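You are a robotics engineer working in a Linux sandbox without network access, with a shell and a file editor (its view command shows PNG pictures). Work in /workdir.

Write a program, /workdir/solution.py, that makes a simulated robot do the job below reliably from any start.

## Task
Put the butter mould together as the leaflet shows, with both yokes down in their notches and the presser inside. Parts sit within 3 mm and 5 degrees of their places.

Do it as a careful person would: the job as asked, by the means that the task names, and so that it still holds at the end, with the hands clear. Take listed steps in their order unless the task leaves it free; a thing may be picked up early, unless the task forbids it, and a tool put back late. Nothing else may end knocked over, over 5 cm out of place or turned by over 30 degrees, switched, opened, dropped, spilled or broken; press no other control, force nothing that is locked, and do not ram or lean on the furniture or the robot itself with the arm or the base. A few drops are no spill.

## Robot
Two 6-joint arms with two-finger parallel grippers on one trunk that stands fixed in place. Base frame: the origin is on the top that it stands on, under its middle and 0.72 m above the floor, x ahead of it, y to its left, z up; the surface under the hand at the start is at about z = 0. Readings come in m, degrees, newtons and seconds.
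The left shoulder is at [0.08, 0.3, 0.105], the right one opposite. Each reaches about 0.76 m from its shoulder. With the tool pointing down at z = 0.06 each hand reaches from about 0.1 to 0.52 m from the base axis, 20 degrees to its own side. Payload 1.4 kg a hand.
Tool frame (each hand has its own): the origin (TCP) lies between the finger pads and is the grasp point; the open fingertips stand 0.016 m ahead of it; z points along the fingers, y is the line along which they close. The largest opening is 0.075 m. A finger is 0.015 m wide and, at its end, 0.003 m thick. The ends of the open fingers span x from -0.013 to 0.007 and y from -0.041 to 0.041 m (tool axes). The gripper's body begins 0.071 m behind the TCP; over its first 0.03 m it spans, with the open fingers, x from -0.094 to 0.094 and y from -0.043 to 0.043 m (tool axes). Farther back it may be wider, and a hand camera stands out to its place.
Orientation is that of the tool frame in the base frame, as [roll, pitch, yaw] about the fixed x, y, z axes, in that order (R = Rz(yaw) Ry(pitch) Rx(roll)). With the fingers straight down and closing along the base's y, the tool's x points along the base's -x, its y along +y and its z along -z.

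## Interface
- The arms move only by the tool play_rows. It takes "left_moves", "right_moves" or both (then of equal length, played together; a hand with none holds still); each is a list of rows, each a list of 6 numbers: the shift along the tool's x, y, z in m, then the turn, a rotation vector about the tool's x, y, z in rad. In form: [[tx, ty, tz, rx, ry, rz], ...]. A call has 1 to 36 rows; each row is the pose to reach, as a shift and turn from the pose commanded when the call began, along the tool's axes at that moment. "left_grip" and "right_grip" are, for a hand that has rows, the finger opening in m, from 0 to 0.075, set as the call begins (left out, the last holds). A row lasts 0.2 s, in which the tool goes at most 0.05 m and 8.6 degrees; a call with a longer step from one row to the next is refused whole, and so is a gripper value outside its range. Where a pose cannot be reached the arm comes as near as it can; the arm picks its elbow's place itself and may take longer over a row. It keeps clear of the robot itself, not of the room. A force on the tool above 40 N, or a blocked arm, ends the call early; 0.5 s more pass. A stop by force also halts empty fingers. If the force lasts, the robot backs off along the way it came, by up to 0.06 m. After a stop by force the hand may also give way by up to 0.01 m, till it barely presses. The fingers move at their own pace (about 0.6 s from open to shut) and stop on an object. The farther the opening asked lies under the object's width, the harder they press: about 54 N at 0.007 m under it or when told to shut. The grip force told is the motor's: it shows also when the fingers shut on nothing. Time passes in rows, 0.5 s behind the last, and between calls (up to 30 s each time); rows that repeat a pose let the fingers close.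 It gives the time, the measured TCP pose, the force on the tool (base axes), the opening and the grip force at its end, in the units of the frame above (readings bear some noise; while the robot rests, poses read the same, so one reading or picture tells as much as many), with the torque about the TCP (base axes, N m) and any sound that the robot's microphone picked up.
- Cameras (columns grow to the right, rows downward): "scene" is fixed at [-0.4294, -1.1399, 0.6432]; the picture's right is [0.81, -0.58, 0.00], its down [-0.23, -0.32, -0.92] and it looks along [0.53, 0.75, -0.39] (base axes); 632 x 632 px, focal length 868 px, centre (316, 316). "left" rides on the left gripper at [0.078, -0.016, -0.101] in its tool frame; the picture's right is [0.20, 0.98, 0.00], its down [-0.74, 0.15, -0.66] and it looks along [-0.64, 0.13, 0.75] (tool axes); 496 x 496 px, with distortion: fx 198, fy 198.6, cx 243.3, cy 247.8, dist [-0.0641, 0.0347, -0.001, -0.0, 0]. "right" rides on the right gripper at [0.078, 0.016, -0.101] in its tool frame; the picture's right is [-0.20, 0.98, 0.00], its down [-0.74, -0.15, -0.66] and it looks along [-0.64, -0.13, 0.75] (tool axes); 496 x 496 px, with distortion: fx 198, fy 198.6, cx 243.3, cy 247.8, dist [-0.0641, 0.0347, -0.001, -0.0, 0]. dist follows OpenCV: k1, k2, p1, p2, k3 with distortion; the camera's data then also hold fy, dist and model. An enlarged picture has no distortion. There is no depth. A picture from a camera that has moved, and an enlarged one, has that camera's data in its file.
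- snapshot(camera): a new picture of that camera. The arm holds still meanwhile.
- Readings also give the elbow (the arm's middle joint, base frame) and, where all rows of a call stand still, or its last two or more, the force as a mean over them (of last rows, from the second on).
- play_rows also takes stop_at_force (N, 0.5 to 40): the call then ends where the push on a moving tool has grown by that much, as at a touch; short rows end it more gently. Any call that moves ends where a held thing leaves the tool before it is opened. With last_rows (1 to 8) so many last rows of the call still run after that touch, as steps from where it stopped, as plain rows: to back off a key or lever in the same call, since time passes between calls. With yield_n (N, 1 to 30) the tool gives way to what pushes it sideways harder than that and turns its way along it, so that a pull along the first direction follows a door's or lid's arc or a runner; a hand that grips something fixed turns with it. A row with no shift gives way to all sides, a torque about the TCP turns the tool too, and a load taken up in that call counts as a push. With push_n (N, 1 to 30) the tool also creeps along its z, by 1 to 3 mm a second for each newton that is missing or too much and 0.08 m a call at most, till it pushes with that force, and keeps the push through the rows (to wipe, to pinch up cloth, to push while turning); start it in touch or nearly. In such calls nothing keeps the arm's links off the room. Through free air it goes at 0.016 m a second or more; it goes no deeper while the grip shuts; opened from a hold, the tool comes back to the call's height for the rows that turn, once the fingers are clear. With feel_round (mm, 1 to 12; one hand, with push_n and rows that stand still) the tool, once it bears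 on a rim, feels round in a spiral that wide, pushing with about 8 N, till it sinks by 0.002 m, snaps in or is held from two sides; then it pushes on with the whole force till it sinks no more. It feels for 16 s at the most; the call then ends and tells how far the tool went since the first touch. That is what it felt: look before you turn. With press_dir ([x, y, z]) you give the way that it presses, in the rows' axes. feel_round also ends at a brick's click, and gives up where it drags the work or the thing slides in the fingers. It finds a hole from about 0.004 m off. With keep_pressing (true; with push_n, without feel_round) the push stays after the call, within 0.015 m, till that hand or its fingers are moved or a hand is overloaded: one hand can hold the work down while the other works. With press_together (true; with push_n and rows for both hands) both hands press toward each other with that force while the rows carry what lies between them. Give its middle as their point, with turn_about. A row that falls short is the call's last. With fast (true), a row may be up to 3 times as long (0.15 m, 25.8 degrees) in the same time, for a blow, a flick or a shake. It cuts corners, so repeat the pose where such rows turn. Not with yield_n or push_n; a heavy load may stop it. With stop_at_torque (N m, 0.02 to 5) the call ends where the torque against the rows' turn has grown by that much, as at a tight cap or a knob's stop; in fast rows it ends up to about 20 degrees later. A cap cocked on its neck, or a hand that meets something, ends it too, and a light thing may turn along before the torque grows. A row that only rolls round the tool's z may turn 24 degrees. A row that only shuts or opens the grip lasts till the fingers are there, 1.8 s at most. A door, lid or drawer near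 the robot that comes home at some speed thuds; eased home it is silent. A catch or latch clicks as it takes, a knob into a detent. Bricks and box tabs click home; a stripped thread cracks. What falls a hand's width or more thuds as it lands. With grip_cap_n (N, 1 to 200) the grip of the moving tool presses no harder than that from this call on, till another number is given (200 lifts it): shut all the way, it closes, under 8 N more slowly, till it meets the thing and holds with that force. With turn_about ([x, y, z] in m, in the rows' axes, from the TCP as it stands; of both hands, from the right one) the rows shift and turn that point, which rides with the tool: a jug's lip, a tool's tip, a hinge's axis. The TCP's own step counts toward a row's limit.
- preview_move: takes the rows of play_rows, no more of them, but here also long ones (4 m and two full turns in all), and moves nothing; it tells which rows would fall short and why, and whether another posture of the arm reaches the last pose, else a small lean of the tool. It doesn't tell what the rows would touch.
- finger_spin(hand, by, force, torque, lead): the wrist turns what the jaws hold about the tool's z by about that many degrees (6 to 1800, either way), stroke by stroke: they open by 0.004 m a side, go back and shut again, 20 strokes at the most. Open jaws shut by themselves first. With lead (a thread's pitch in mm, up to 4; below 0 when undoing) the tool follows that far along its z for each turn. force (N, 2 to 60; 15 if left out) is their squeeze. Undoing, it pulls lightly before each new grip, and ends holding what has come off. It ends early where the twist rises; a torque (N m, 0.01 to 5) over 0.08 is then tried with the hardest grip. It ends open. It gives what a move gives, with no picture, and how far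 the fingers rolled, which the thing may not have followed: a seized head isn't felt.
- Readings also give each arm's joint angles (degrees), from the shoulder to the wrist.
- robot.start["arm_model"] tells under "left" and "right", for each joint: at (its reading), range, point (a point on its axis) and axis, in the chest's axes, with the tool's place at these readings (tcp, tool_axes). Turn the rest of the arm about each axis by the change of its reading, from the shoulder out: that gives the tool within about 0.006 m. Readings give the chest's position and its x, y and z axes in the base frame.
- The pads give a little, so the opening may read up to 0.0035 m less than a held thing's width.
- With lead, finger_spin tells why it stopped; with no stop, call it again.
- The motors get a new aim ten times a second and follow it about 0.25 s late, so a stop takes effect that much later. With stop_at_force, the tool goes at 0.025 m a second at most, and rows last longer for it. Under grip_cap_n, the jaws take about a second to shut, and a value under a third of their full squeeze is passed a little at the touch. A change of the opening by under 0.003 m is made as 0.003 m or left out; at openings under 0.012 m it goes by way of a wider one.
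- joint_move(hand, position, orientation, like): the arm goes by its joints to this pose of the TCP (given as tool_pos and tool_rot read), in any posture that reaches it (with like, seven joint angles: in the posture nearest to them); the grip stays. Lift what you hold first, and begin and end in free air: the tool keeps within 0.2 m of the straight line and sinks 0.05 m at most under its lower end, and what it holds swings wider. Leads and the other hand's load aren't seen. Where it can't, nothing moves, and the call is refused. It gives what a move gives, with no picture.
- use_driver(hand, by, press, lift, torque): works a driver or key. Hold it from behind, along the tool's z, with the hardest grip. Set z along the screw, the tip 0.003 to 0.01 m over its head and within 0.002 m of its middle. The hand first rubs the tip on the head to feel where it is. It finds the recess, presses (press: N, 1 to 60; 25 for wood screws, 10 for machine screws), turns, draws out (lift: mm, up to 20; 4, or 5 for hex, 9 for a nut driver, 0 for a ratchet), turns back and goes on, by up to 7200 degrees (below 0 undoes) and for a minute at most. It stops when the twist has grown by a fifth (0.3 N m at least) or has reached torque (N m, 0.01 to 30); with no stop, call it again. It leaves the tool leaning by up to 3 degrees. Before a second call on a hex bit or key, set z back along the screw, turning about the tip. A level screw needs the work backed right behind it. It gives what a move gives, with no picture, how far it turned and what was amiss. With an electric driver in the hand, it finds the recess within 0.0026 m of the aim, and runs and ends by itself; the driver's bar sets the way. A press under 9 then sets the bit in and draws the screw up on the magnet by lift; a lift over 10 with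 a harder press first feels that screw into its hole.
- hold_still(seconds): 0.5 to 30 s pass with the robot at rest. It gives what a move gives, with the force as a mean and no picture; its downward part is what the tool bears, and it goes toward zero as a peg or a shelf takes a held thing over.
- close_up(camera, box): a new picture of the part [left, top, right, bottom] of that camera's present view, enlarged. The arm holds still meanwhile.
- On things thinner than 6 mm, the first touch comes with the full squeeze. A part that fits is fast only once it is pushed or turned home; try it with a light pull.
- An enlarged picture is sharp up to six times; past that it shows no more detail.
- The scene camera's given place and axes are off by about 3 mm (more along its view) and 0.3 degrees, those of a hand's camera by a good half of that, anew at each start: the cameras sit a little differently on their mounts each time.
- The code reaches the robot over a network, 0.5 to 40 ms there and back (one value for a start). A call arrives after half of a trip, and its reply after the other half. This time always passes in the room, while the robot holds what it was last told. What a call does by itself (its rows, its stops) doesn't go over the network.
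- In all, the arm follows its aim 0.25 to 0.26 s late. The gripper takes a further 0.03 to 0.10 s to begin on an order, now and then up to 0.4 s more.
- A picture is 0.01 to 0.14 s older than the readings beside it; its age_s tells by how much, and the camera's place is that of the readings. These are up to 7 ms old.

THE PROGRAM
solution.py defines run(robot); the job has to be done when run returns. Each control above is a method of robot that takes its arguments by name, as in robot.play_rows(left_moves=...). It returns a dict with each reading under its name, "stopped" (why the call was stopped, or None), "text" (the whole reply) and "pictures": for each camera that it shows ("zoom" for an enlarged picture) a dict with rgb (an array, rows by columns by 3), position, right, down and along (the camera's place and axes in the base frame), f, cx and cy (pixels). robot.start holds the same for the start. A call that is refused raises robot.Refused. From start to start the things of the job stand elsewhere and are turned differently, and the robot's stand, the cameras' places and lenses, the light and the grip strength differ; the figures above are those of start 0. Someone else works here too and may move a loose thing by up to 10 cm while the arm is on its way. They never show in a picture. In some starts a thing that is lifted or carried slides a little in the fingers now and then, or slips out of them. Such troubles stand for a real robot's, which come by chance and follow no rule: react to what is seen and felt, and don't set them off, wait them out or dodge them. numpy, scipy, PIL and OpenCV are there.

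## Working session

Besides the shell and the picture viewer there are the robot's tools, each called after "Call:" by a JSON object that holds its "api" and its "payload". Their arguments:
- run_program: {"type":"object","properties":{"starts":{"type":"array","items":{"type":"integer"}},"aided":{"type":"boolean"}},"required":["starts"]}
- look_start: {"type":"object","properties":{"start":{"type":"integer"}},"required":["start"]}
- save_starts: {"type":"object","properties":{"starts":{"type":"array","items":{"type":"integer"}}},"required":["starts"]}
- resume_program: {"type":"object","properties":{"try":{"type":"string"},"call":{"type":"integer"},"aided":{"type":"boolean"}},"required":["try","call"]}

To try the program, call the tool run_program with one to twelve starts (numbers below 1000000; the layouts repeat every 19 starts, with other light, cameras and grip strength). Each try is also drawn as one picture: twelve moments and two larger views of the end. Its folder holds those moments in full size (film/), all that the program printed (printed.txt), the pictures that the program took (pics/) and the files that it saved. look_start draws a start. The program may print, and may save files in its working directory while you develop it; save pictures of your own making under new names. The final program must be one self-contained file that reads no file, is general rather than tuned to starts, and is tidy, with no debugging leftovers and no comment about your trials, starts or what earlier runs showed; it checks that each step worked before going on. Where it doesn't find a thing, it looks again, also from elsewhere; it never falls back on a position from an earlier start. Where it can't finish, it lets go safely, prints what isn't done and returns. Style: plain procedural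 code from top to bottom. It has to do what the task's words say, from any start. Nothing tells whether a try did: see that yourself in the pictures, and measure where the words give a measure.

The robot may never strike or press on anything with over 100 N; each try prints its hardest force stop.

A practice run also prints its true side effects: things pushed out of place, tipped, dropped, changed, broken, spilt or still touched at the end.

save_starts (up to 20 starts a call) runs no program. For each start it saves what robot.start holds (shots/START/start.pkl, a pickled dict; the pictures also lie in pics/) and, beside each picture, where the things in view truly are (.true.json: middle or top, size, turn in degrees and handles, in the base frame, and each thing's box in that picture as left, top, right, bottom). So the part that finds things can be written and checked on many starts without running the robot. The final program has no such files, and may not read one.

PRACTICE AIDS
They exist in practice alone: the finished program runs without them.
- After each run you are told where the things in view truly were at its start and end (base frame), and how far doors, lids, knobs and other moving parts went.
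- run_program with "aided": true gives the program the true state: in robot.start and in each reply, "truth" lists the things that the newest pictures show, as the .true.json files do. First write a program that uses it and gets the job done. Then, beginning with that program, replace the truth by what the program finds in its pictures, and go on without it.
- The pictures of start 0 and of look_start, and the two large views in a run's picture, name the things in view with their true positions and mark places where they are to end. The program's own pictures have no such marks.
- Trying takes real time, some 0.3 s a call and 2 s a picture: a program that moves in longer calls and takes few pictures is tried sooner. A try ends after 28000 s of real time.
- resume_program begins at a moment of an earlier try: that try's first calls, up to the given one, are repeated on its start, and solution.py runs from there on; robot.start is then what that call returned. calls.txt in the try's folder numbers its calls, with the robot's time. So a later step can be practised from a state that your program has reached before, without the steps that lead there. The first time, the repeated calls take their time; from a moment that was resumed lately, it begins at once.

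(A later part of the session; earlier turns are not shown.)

Call:
{"api": "run_program", "payload": {"starts": [3], "aided": true}}

```text
start 3: the program ran to its end; ended at 0 s after 11 calls; force stops 0; side effects: none; picture: runs/002_start3/film.png
truly, at the start (base frame, m): carved mould base middle [0.278, -0.187, 0.011], turned -140.0 degrees; mould side middle [0.345, 0.018, 0.046], turned 0.0 degrees; mould end middle [0.325, -0.434, 0.046], turned -90.0 degrees; mould yoke middle [0.314, 0.086, 0.019], turned -107.0 degrees; mould side middle [0.345, -0.038, 0.046], turned 0.0 degrees; mould end middle [0.325, -0.486, 0.046], turned -90.0 degrees; mould yoke middle [0.486, 0.122, 0.019], turned -144.0 degrees; butter presser middle [0.53, -0.467, 0.05], turned 65.0 degrees; cream crock middle [0.685, 0.25, 0.075], turned -90.0 degrees
truly, at the end (base frame, m): carved mould base middle [0.278, -0.187, 0.011], turned -140.0 degrees; mould side middle [0.345, 0.018, 0.046], turned 0.0 degrees; mould end middle [0.325, -0.434, 0.046], turned -90.0 degrees; mould yoke middle [0.314, 0.086, 0.019], turned -107.0 degrees; mould side middle [0.345, -0.038, 0.046], turned 0.0 degrees; mould end middle [0.325, -0.486, 0.046], turned -90.0 degrees; mould yoke middle [0.486, 0.122, 0.019], turned -144.0 degrees; butter presser middle [0.53, -0.467, 0.05], turned 65.0 degrees; cream crock middle [0.685, 0.25, 0.075], turned -90.0 degrees
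]), 'right': array([-0.9005, -0.4349,  0.    ]), 'down': array([-0.3361,  0.6958, -0.6347]), 'along': array([ 0.2761, -0.5716, -0.7727]), 'f': 3894.4, 'cx': 1295.6, 'cy': 716.3, 'age_s': 0.107, 'rgb': (632, 632, 3)} None
l3 {'position': array([0.0489, 0.4215, 0.9269]), 'right': array([-0.9005, -0.4349,  0.    ]), 'down': array([-0.3361,  0.6958, -0.6347]), 'along': array([ 0.2761, -0.5716, -0.7727]), 'f': 3894.4, 'cx': 1032.3, 'cy': 979.6, 'age_s': 0.114, 'rgb': (632, 632, 3)} None
l4 {'position': array([0.0489, 0.4215, 0.9269]), 'right': array([-0.9005, -0.4349,  0.    ]), 'down': array([-0.3361,  0.6958, -0.6347]), 'along': array([ 0.2761, -0.5716, -0.7727]), 'f': 3594.9, 'cx': 1098.7, 'cy': 223.6, 'age_s': 0.101, 'rgb': (632, 632, 3)} None
l5 {'position': array([0.0489, 0.4215, 0.9269]), 'right': array([-0.9005, -0.4349,  0.    ]), 'down': array([-0.3361,  0.6958, -0.6347]), 'along': array([ 0.2761, -0.5716, -0.7727]), 'f': 3894.4, 'cx': 821.6, 'cy': 663.6, 'age_s': 0.107, 'rgb': (632, 632, 3)} None
base {'position': array([0.0489, 0.4215, 0.9269]), 'right': array([-0.9005, -0.4349,  0.    ]), 'down': array([-0.3361,  0.6958, -0.6347]), 'along': array([ 0.2761, -0.5716, -0.7727]), 'f': 2749.0, 'cx': 152.4, 'cy': 115.2, 'age_s': 0.114, 'rgb': (632, 632, 3)} None
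side {'position': array([0.0489, 0.4215, 0.9269]), 'right': array([-0.9005, -0.4349,  0.    ]), 'down': array([-0.3361,  0.6958, -0.6347]), 'along': array([ 0.2761, -0.5716, -0.7727]), 'f': 2749.0, 'cx': 524.2, 'cy': -145.0, 'age_s': 0.121, 'rgb': (632, 632, 3)} None
end {'position': array([0.0489, 0.4215, 0.9269]), 'right': array([-0.9005, -0.4349,  0.    ]), 'down': array([-0.3361,  0.6958, -0.6347]), 'along': array([ 0.2761, -0.5716, -0.7727]), 'f': 4450.8, 'cx': -174.6, 'cy': 788.5, 'age_s': 0.128, 'rgb': (632, 632, 3)} None
pr {'position': array([0.0489, 0.4215, 0.9269]), 'right': array([-0.9005, -0.4349,  0.    ]), 'down': array([-0.3361,  0.6958, -0.6347]), 'along': array([ 0.2761, -0.5716, -0.7727]), 'f': 4450.8, 'cx': 457.4, 'cy': 999.2, 'age_s': 0.125, 'rgb': (632, 632, 3)} None
yoke {'position': array([0.0489, 0.4215, 0.9269]), 'right': array([-0.9005, -0.4349,  0.    ]), 'down': array([-0.3361,  0.6958, -0.6347]), 'along': array([ 0.2761, -0.5716, -0.7727]), 'f': 4450.8, 'cx': 758.4, 'cy': -866.7, 'age_s': 0.108, 'rgb': (632, 632, 3)} None
dict_keys(['stopped', 'text', '6.02 times; it has an f, cx and cy of its own', 'truth', 'pictures'])
6.02 times; it has an f, cx and cy of its own
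```

```bash
cd /workdir; ls -R runs/002_start3 | head -70; cat runs/002_start3/calls.txt; head -c 2500 runs/002_start3/printed.txt; ls
```

```text
runs/002_start3:
calls.txt
film
film.png
pics
printed.txt
solution.py
z_base.png
z_end.png
z_l1.png
z_l2.png
z_l3.png
z_l4.png
z_l5.png
z_leaf.png
z_pr.png
z_side.png
z_yoke.png

runs/002_start3/film:
00_0s.png
01_0s.png
02_0s.png
03_0s.png
04_0s.png
05_0s.png
06_0s.png
07_0s.png
08_0s.png
09_0s.png
10_0s.png
11_0s.png

runs/002_start3/pics:
000_left.json
000_left.png
000_right.json
000_right.png
000_scene.json
000_scene.png
001_zoom.json
001_zoom.png
002_zoom.json
002_zoom.png
003_zoom.json
003_zoom.png
004_zoom.json
004_zoom.png
005_zoom.json
005_zoom.png
006_zoom.json
006_zoom.png
007_zoom.json
007_zoom.png
008_zoom.json
008_zoom.png
009_zoom.json
009_zoom.png
010_zoom.json
010_zoom.png
011_zoom.json
011_zoom.png
1 0.0 s close_up
2 0.1 s close_up
3 0.1 s close_up
4 0.1 s close_up
5 0.2 s close_up
6 0.2 s close_up
7 0.2 s close_up
8 0.3 s close_up
9 0.3 s close_up
10 0.4 s close_up
11 0.4 s close_up
<class 'list'> [{'name': 'carved mould base', 'centre': [0.278, -0.187, 0.011], 'size': [0.204, 0.108, 0.022], 'yaw': -140.0, 'tilt': 0, 'foot_top_z': [0.0, 0.022]}, {'name': 'mould side', 'centre': [0.345, 0.018, 0.046], 'size': [0.184, 0.012, 0.075], 'yaw': 0.0, 'tilt': 0, 'foot_top_z': [0.008, 0.083]}, {'name': 'mould end', 'centre': [0.325, -0.434, 0.046], 'size': [0.01, 0.067, 0.075], 'yaw': -90.0, 'tilt': 0, 'foot_top_z': [0.008, 0.083]}, {'name': 'mould yoke', 'centre': [0.314, 0.086, 0.019], 'size': [0.014, 0.109, 0.038], 'yaw': -107.0, 'tilt': 0, 'foot_top_z': [0.0, 0.038]}, {'name': 'mould side', 'centre': [0.345, -0.038, 0.046], 'size': [0.184, 0.012, 0.075], 'yaw': 0.0, 'tilt': 0, 'foot_top_z': [0.008, 0.083]}, {'name':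 'mould end', 'centre': [0.325, -0.486, 0.046], 'size': [0.01, 0.067, 0.075], 'yaw': -90.0, 'tilt': 0, 'foot_top_z': [0.008, 0.083]}, {'name': 'mould yoke', 'centre': [0.486, 0.122, 0.019], 'size': [0.014, 0.109, 0.038], 'yaw': -144.0, 'tilt': 0, 'foot_top_z': [0.0, 0.038]}, {'name': 'butter presser', 'centre': [0.53, -0.467, 0.05], 'size': [0.108, 0.058, 0.1], 'yaw': 65.0, 'tilt': 0, 'foot_top_z': [0.0, 0.1]}, {'name': 'cream crock', 'centre': [0.685, 0.25, 0.075], 'size': [0.175, 0.167, 0.15], 'yaw': -90.0, 'tilt': 0, 'foot_top_z': [0.0, 0.15]}]
leaf {'position': array([0.0489, 0.4215, 0.9269]), 'right': array([-0.9005, -0.4349,  0.    ]), 'down': array([-0.3361,  0.6958, -0.6347]), 'along': array([ 0.2761, -0.5716, -0.7727]), 'f': 1374.5, 'cx': 587.4, 'cy': 420.1, 'age_s': 0.103, 'rgb': (632, 632, 3)} None
l1 {'position': array([0.0489, 0.4215, 0.9269]), 'right': array([-0.9005, -0.4349,  0.    ]), 'down': array([-0.3361,  0.6958, -0.6347]), 'along': array([ 0.2761, -0.5716, -0.7727]), 'f': 3594.9, 'cx': 1536.2, 'cy': 418.1, 'age_s': 0.1, 'rgb': (632, 632, 3)} None
l2 {'position': array([0.0489, 0.4215, 0.9269]), 'right': array([-0.9005, -0.4349,  0.    ]), 'down': array([-0.3361,  0.6958, -0.6347]), 'along': array([ 0.2761, -0.5716, -0.7727]), 'f': 3894.4, 'cx': 1295.6, 'cy': 716.3, 'age_s': 0.107, 'rgb': (632, 632, 3)} None
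l3 {'position': array([0.0489, 0.4215, 0.9269]), 'right': array([-0.9005, -0.4349,  0.    ]), 'down': array([-0.3361,  0.6958, -0.6347]), 'along': array([ 0.2761, -0.5716, -0.7727]), 'f': 3894.4, 'cx': 1032.3, 'cy': 979.6, 'age_s': 0.114, 'rgb': (632, 632, 3)} None
l4 {'position': array([0.0489, 0.4215, 0.9269]), 'right': array([-0.9005, -0.4349,  0.    ]), 'down': array([-0.3361,  0.6958, -0.6347]), 'alodev
pics
runs
shots
solution.py
start0
```

View /workdir/runs/002_start3/film.png

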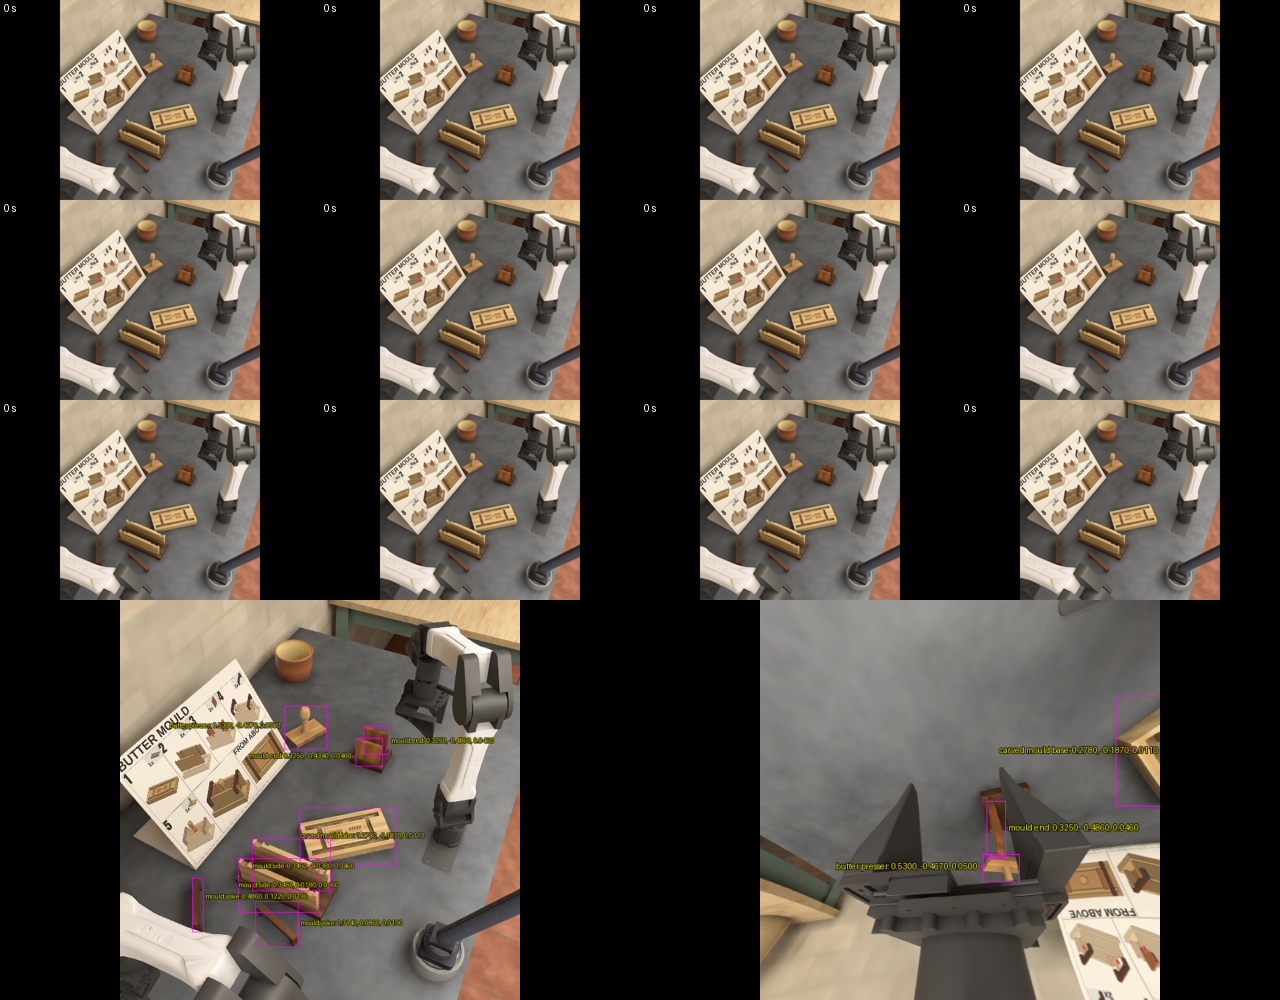

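```bash
cd /workdir; python3 - <<'E'
import cv2,numpy as np
r='runs/002_start3/z_'
L=lambda k:cv2.resize(cv2.imread(r+k+'.png'),(632,632))
cv2.imwrite('dev/a.png',np.vstack([np.hstack([L('l1'),L('l2'),L('l3')]),np.hstack([L('l4'),L('l5'),L('leaf')])]))
cv2.imwrite('dev/b.png',np.vstack([np.hstack([L('base'),L('side'),L('end')]),np.hstack([L('pr'),L('yoke'),L('leaf')])]))
E
```

```text
(no output)
```

View /workdir/dev/a.png

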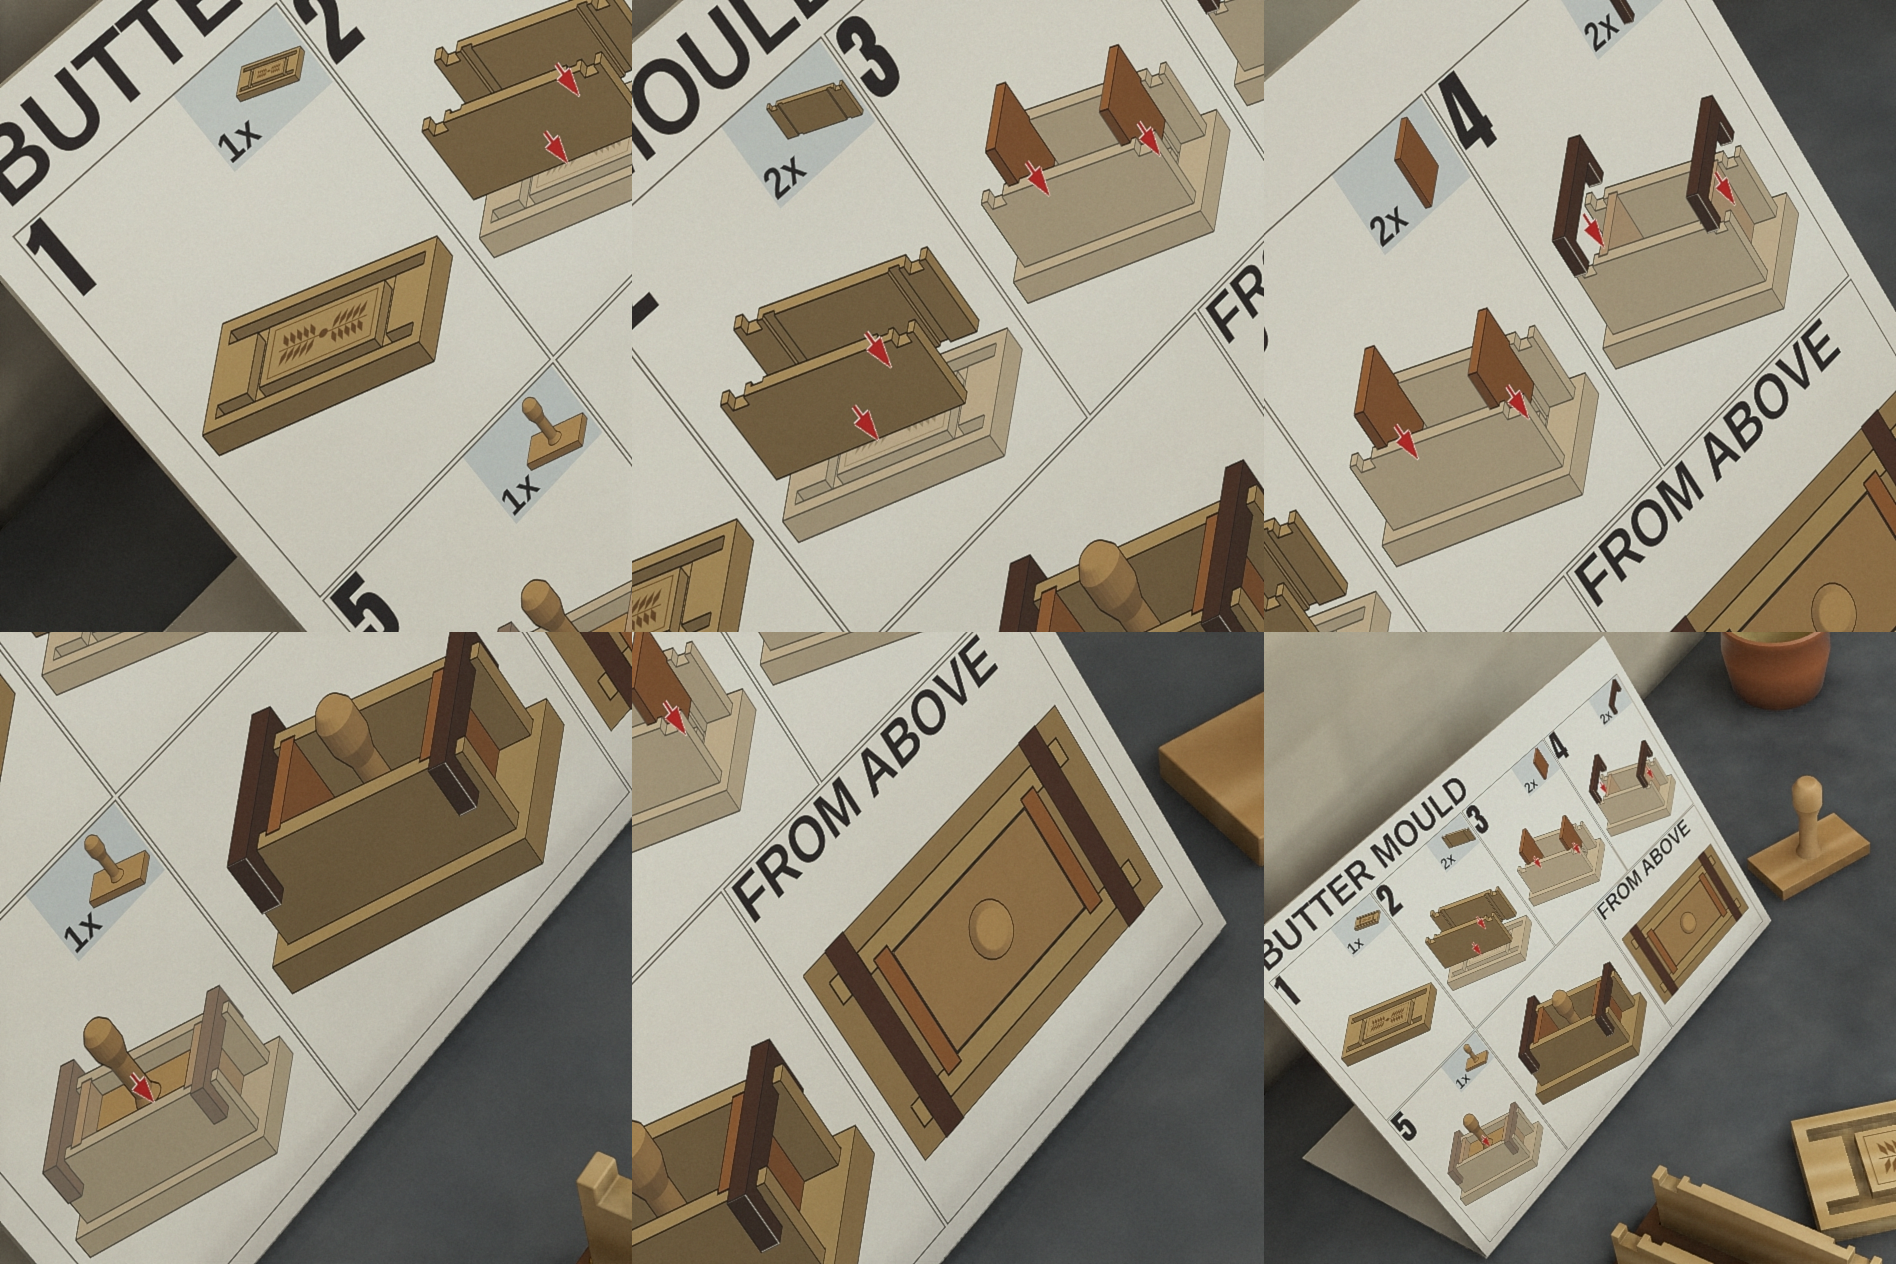

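View /workdir/dev/b.png

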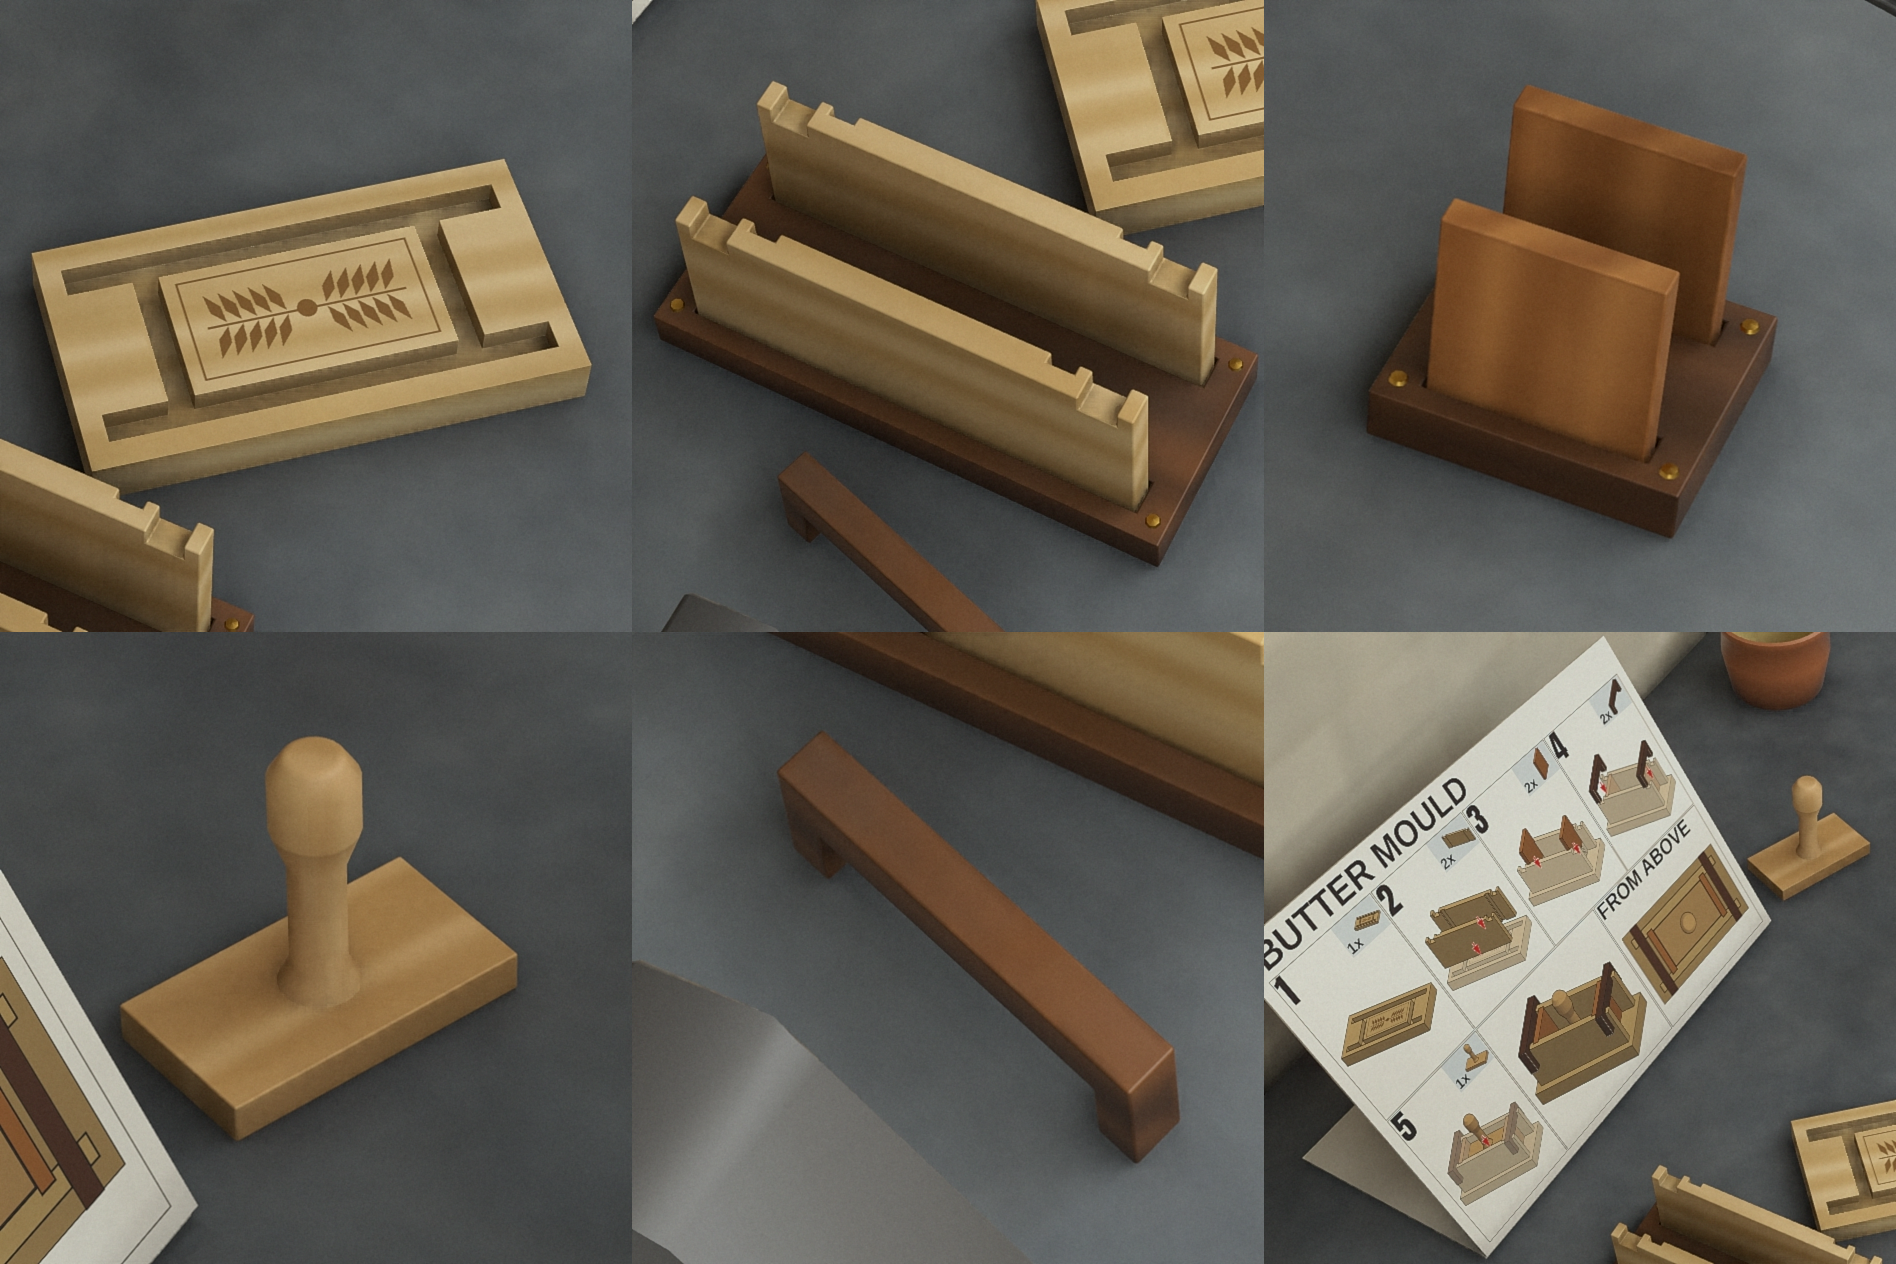

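```bash
cd /workdir; cat > dev/rect.py <<'E'
import cv2,numpy as np,json
def load(p):
    c=json.load(open(p+'.json')); im=cv2.imread(p+'.png'); return c,im
def rect(c,im,origin,ex,ey,xr,yr,s=6000):
    xs=np.arange(xr[0],xr[1],1/s); ys=np.arange(yr[1],yr[0],-1/s)
    X,Y=np.meshgrid(xs,ys)
    P=np.array(origin)+X[...,None]*np.array(ex)+Y[...,None]*np.array(ey)-np.array(c['position'])
    z=P@np.array(c['along']); u=P@np.array(c['right'])/z*c['f']+c['cx']-.5; v=P@np.array(c['down'])/z*c['f']+c['cy']-.5
    o=cv2.remap(im,u.astype('f4'),v.astype('f4'),cv2.INTER_CUBIC)
    for k in range(int(np.ceil(xr[0]*100)),int(xr[1]*100)+1):
        x=int((k/100-xr[0])*s); cv2.line(o,(x,0),(x,12),(0,255,255)); cv2.putText(o,str(k*10),(x-10,26),0,.4,(0,255,255))
    for k in range(int(np.ceil(yr[0]*100)),int(yr[1]*100)+1):
        y=int((yr[1]-k/100)*s); cv2.line(o,(0,y),(12,y),(0,255,255)); cv2.putText(o,str(k*10),(14,y+4),0,.4,(0,255,255))
    return o
if __name__=='__main__':
    c,im=load('runs/002_start3/pics/007_zoom')
    a=np.radians(-140)
    o1=rect(c,im,[.278,-.187,.022],[np.cos(a),np.sin(a),0],[-np.sin(a),np.cos(a),0],(-.12,.12),(-.07,.07))
    c,im=load('runs/002_start3/pics/008_zoom')
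    o2=rect(c,im,[.345,.018+.006,.008],[1,0,0],[0,0,1],(-.12,.12),(-.01,.1))
    cv2.imwrite('dev/a.png',np.vstack([o1,o2]))
E
python3 dev/rect.py; cat > solution.py <<'E'
import numpy as np, cv2, os, sys, time
def run(robot):
    print(os.getcwd(), os.listdir('/workdir') if os.path.exists('/workdir') else None, os.cpu_count(), sys.version)
    t=time.time()
    r = robot.close_up(camera="scene", box=[275,205,425,315]); print(time.time()-t, r['pictures']['zoom']['rgb'].shape); t=time.time()
    r = robot.close_up(camera="scene", box=[285,215,345,275]); print(time.time()-t); t=time.time()
    r = robot.close_up(camera="left", box=[0,0,248,248]); print(time.time()-t, {k:(v if k!='rgb' else v.shape) for k,v in r['pictures']['zoom'].items()}); t=time.time()
    r = robot.close_up(camera="left", box=[0,0,496,496]); print(time.time()-t, {k:(v if k!='rgb' else v.shape) for k,v in r['pictures']['zoom'].items()}); t=time.time()
    r = robot.snapshot(camera="left"); print(time.time()-t, r.keys()); t=time.time()
    r = robot.play_rows(right_moves=[[0,0,-0.01,0,0,0]]); print(time.time()-t, r.keys(), r.get('pictures',{}).keys()); print(r['text']); t=time.time()
    r = robot.hold_still(seconds=0.5); print(time.time()-t, r.keys()); print(r['text']); t=time.time()
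    r = robot.preview_move(right_moves=[[0,0,-0.1,0,0,0]]); print(time.time()-t, r.keys()); print(r['text']); t=time.time()
    r = robot.joint_move(hand='right', position=[0.35,-0.3,0.14], orientation=[180,0,180]); print(time.time()-t, r.keys()); print(r['text']); t=time.time()
    r = robot.play_rows(right_moves=[[0,0,0,0,0,0]]*30); print(time.time()-t); print(r['text']); t=time.time()
    r = robot.play_rows(right_moves=[[0,0,-0.003*i,0,0,0] for i in range(30)]); print(time.time()-t); print(r['text']); t=time.time()
    r = robot.play_rows(right_moves=[[0,0,0,0,0,0]]*3); print(time.time()-t); print(r['text']); t=time.time()
    a=np.random.rand(500,500); t=time.time()
    for i in range(20): a@a
    print('mm',time.time()-t)
E
```

```text
(no output)
```

Call:
{"api": "run_program", "payload": {"starts": [1]}}

```text
start 1: the program ran to its end; ended at 13 s after 12 calls; force stops 0; side effects: none; picture: runs/003_start1/film.png
truly, at the start (base frame, m): carved mould base middle [0.379, 0.052, 0.011], turned -180.0 degrees; mould side middle [0.345, 0.268, 0.046], turned 0.0 degrees; mould end middle [0.325, -0.184, 0.046], turned -90.0 degrees; mould yoke middle [0.325, 0.373, 0.019], turned -76.0 degrees; mould side middle [0.345, 0.212, 0.046], turned 0.0 degrees; mould end middle [0.325, -0.236, 0.046], turned -90.0 degrees; mould yoke middle [0.148, 0.054, 0.019], turned 87.0 degrees; butter presser middle [0.412, -0.105, 0.05], turned 25.0 degrees; butter crock middle [0.695, -0.46, 0.045], turned -90.0 degrees; leaflet middle [0.669, 0.058, 0.133], turned -88.0 degrees; cream crock middle [0.685, 0.5, 0.075], turned -90.0 degrees
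truly, at the end (base frame, m): carved mould base middle [0.379, 0.052, 0.011], turned -180.0 degrees; mould side middle [0.345, 0.268, 0.046], turned 0.0 degrees; mould end middle [0.325, -0.184, 0.046], turned -90.0 degrees; mould yoke middle [0.325, 0.373, 0.019], turned -76.0 degrees; mould side middle [0.345, 0.212, 0.046], turned 0.0 degrees; mould end middle [0.325, -0.236, 0.046], turned -90.0 degrees; mould yoke middle [0.148, 0.054, 0.019], turned 87.0 degrees; butter presser middle [0.412, -0.105, 0.05], turned 25.0 degrees; leaflet middle [0.669, 0.058, 0.133], turned -88.0 degrees; cream crock middle [0.685, 0.5, 0.075], turned -90.0 degrees; butter crock middle [0.695, -0.46, 0.045], turned -90.0 degrees
rce: [0.07, 0.01, 0.02]
left_moment: [0.02, 0.01, 0.02]
left_grip_width: 0.0751
left_grasp_force: 0.1
left_joint angles: [0.7, 24.7, 0.0, 76.2, 79.2, 89.3, 0.7]
left_elbow: [0.19, 0.298, 0.345]
right_tool_pos: [0.3507, -0.2968, 0.14]
right_tool_rot: [179.4, -0.7, -180.0]
right_wrist_force: [3.2, 0.9, 1.4]
right_mean force: [3.09, 0.53, 1.61]
right_moment: [0.01, 0.03, -0.05]
right_grip_width: 0.0751
right_grasp_force: 0.0
right_joint angles: [0.3, 14.5, 0.0, 84.9, 81.3, 89.4, 0.3]
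right_elbow: [0.146, -0.2999, 0.3611]
right joints allow a turn about the tool's z of: [120.0, -120.0]
chest position: [0.0002, 0.0002, 0.1051]
chest axes: [[1.0, 0.0, 0.0], [0.0, 1.0, 0.0], [0.0, 0.0, 1.0]]
2.123131513595581
t: 12.4
left_tool_pos: [0.3981, 0.2936, 0.1169]
left_tool_rot: [-179.3, -0.1, 180.0]
left_wrist_force: [-0.3, 0.7, -0.4]
left_moment: [-0.03, 0.01, -0.01]
left_grip_width: 0.0751
left_grasp_force: 0.1
left_joint angles: [0.7, 24.7, 0.0, 76.2, 79.2, 89.3, 0.7]
left_elbow: [0.19, 0.298, 0.345]
right_tool_pos: [0.3477, -0.2968, 0.1664]
right_tool_rot: [179.4, -0.6, -180.0]
right_wrist_force: [-2.1, -0.3, -1.8]
right_moment: [0.02, 0.0, 0.0]
right_grip_width: 0.0751
right_grasp_force: 0.1
right_joint angles: [0.3, 14.5, 0.0, 78.9, 87.2, 89.4, 0.3]
right_elbow: [0.146, -0.2999, 0.3611]
right hand out of reach, approached as far as the arm can: row 13 (row 13: joint 4 at its end (1 is at the shoulder); short by 0.004 m and 0.0 degrees)
right joints allow a turn about the tool's z of: [120.0, -120.0]
chest position: [0.0002, 0.0002, 0.1051]
chest axes: [[1.0, 0.0, 0.0], [0.0, 1.0, 0.0], [0.0, 0.0, 1.0]]
0.6876745223999023
t: 13.5
left_tool_pos: [0.3981, 0.2936, 0.1169]
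left_tool_rot: [-179.3, -0.1, 180.0]
left_wrist_force: [-0.5, -0.4, 0.3]
left_mean force: [-0.01, -0.48, 0.03]
left_moment: [0.01, -0.01, -0.03]
left_grip_width: 0.0751
left_grasp_force: 0.0
left_joint angles: [0.7, 24.7, 0.0, 76.2, 79.2, 89.3, 0.7]
left_elbow: [0.19, 0.298, 0.345]
right_tool_pos: [0.3477, -0.2968, 0.1665]
right_tool_rot: [179.4, -0.6, -180.0]
right_wrist_force: [-2.3, 0.4, -2.8]
right_mean force: [-2.35, 0.2, -2.52]
right_moment: [0.06, -0.03, -0.02]
right_grip_width: 0.0751
right_grasp_force: 0.1
right_joint angles: [0.3, 14.5, 0.0, 78.8, 87.3, 89.4, 0.3]
right_elbow: [0.146, -0.2999, 0.3611]
right joints allow a turn about the tool's z of: [120.0, -120.0]
chest position: [0.0002, 0.0002, 0.1051]
chest axes: [[1.0, 0.0, 0.0], [0.0, 1.0, 0.0], [0.0, 0.0, 1.0]]
mm 0.0740959644317627
```

View /workdir/dev/a.png

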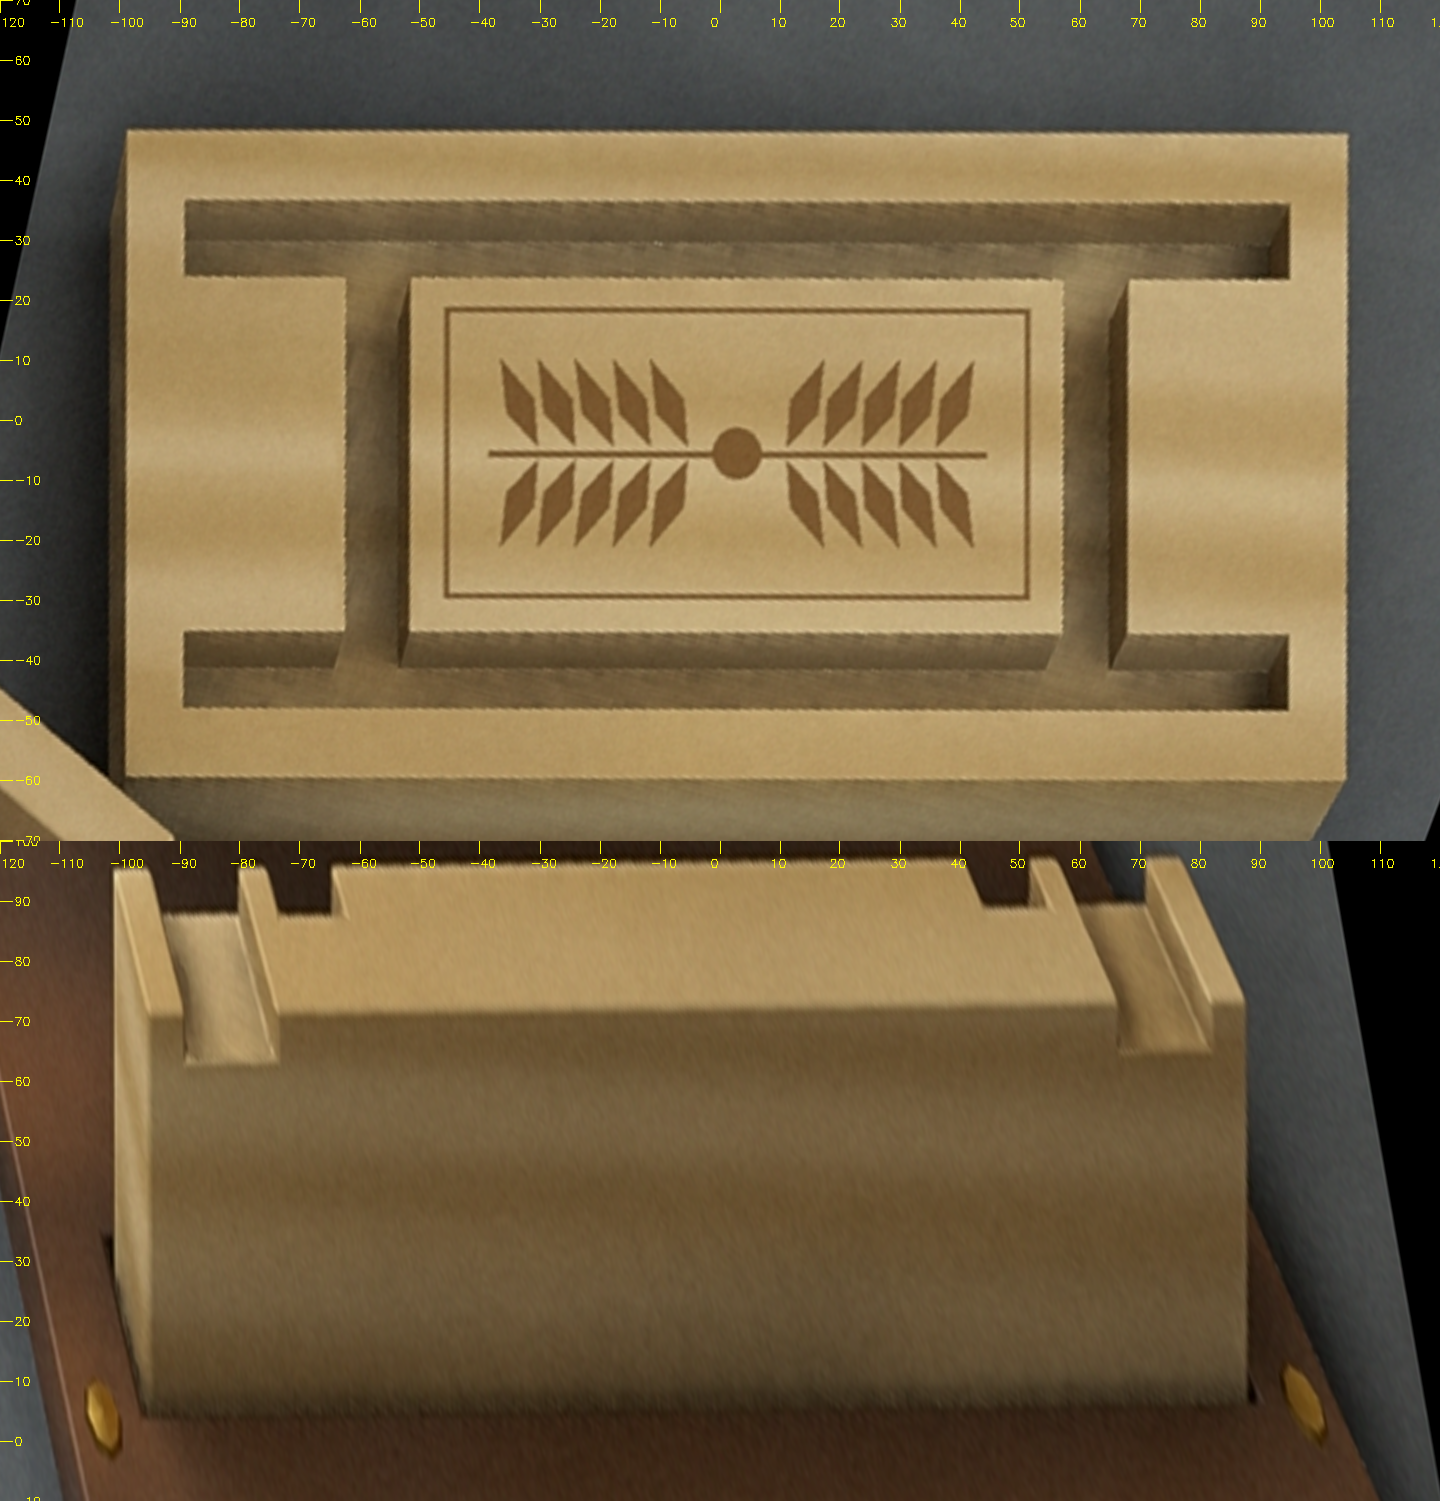

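```bash
cd /workdir; grep -v -E "^(left_|chest)" runs/003_start1/printed.txt | head -90 | cut -c1-700
```

```text
/workdir/runs/003_start1 ['shots', 'solution.py', 'dev', 'pics', 'start0', 'runs'] 2 3.13.15 (main, Aug  5 2026, 12:25:43) [GCC 15.3.0]
0.5561673641204834 (632, 632, 3)
0.4132661819458008
0.3916921615600586 {'position': array([0.3213, 0.2778, 0.2186]), 'right': array([-0.2014,  0.9794, -0.0113]), 'down': array([0.7394, 0.1597, 0.6541]), 'along': array([ 0.6425,  0.1234, -0.7564]), 'f': 389.7, 'cx': 486.5, 'cy': 493.1, 'age_s': 0.041, 'rgb': (496, 496, 3)}
0.33190321922302246 {'position': array([0.3213, 0.2778, 0.2186]), 'right': array([-0.2014,  0.9794, -0.0113]), 'down': array([0.7394, 0.1596, 0.6542]), 'along': array([ 0.6425,  0.1233, -0.7563]), 'f': 195.4, 'cx': 243.8, 'cy': 246.9, 'age_s': 0.028, 'rgb': (496, 496, 3)}
0.3628718852996826 dict_keys(['stopped', 'text', 'taken', 'pictures'])
0.5135302543640137 dict_keys(['stopped', 'text', 't', 'left_tool_pos', 'left_tool_rot', 'left_wrist_force', 'left_moment', 'left_grip_width', 'left_grasp_force', 'left_joint angles', 'left_elbow', 'right_tool_pos', 'right_tool_rot', 'right_wrist_force', 'right_moment', 'right_grip_width', 'right_grasp_force', 'right_joint angles', 'right_elbow', "right joints allow a turn about the tool's z of", 'chest position', 'chest axes', 'pictures']) dict_keys([])
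t: 0.8
right_tool_pos: [0.3967, -0.295, 0.1298]
right_tool_rot: [179.3, -0.8, 179.7]
right_wrist_force: [-2.8, 0.2, -1.8]
right_moment: [0.0, -0.05, -0.01]
right_grip_width: 0.0751
right_grasp_force: 0.0
right_joint angles: [0.4, 25.3, 0.0, 72.5, 82.9, 89.3, 0.7]
right_elbow: [0.1928, -0.2989, 0.3441]
right joints allow a turn about the tool's z of: [120.0, -120.0]
0.6058409214019775 dict_keys(['stopped', 'text', 't', 'left_tool_pos', 'left_tool_rot', 'left_wrist_force', 'left_mean force', 'left_moment', 'left_grip_width', 'left_grasp_force', 'left_joint angles', 'left_elbow', 'right_tool_pos', 'right_tool_rot', 'right_wrist_force', 'right_mean force', 'right_moment', 'right_grip_width', 'right_grasp_force', 'right_joint angles', 'right_elbow', 'chest position', 'chest axes', 'pictures'])
t: 1.8
right_tool_pos: [0.3953, -0.2948, 0.1309]
right_tool_rot: [179.3, -1.1, 179.7]
right_wrist_force: [-4.0, 0.3, -1.0]
right_mean force: [-3.59, 0.24, -2.45]
right_moment: [0.0, -0.03, -0.03]
right_grip_width: 0.0751
right_grasp_force: 0.1
right_joint angles: [0.4, 25.3, 0.0, 72.4, 83.4, 89.3, 0.7]
right_elbow: [0.1928, -0.2989, 0.3441]
0.06887459754943848 dict_keys(['stopped', 'text', 'right hand would fall short', 'pictures'])
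right hand would fall short: row 1 (row 1: joint 4 at its end (1 is at the shoulder); short by 0.084 m and 0.0 degrees; no clear posture reaches the last pose from here; it does with the tool turned by [21.0, -21.0, -1.0] degrees about the base axes)
0.6215126514434814 dict_keys(['stopped', 'text', 't', 'left_tool_pos', 'left_tool_rot', 'left_wrist_force', 'left_moment', 'left_grip_width', 'left_grasp_force', 'left_joint angles', 'left_elbow', 'right_tool_pos', 'right_tool_rot', 'right_wrist_force', 'right_moment', 'right_grip_width', 'right_grasp_force', 'right_joint angles', 'right_elbow', 'chest position', 'chest axes', 'pictures'])
t: 2.7
right_tool_pos: [0.3497, -0.2961, 0.1422]
right_tool_rot: [179.4, -1.0, 179.9]
right_wrist_force: [2.5, 0.7, 2.5]
right_moment: [-0.01, -0.02, 0.0]
right_grip_width: 0.0751
right_grasp_force: 0.0
right_joint angles: [0.3, 14.6, 0.0, 84.3, 82.0, 89.4, 0.5]
right_elbow: [0.147, -0.299, 0.3598]
3.7453997135162354
t: 9.2
right_tool_pos: [0.3507, -0.2968, 0.14]
right_tool_rot: [179.4, -0.7, -180.0]
right_wrist_force: [3.2, 0.9, 1.4]
right_mean force: [3.09, 0.53, 1.61]
right_moment: [0.01, 0.03, -0.05]
right_grip_width: 0.0751
right_grasp_force: 0.0
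right_joint angles: [0.3, 14.5, 0.0, 84.9, 81.3, 89.4, 0.3]
right_elbow: [0.146, -0.2999, 0.3611]
right joints allow a turn about the tool's z of: [120.0, -120.0]
2.123131513595581
t: 12.4
right_tool_pos: [0.3477, -0.2968, 0.1664]
right_tool_rot: [179.4, -0.6, -180.0]
right_wrist_force: [-2.1, -0.3, -1.8]
right_moment: [0.02, 0.0, 0.0]
right_grip_width: 0.0751
right_grasp_force: 0.1
right_joint angles: [0.3, 14.5, 0.0, 78.9, 87.2, 89.4, 0.3]
right_elbow: [0.146, -0.2999, 0.3611]
right hand out of reach, approached as far as the arm can: row 13 (row 13: joint 4 at its end (1 is at the shoulder); short by 0.004 m and 0.0 degrees)
right joints allow a turn about the tool's z of: [120.0, -120.0]
0.6876745223999023
t: 13.5
right_tool_pos: [0.3477, -0.2968, 0.1665]
right_tool_rot: [179.4, -0.6, -180.0]
right_wrist_force: [-2.3, 0.4, -2.8]
right_mean force: [-2.35, 0.2, -2.52]
right_moment: [0.06, -0.03, -0.02]
right_grip_width: 0.0751
right_grasp_force: 0.1
right_joint angles: [0.3, 14.5, 0.0, 78.8, 87.3, 89.4, 0.3]
right_elbow: [0.146, -0.2999, 0.3611]
right joints allow a turn about the tool's z of: [120.0, -120.0]
mm 0.0740959644317627
```

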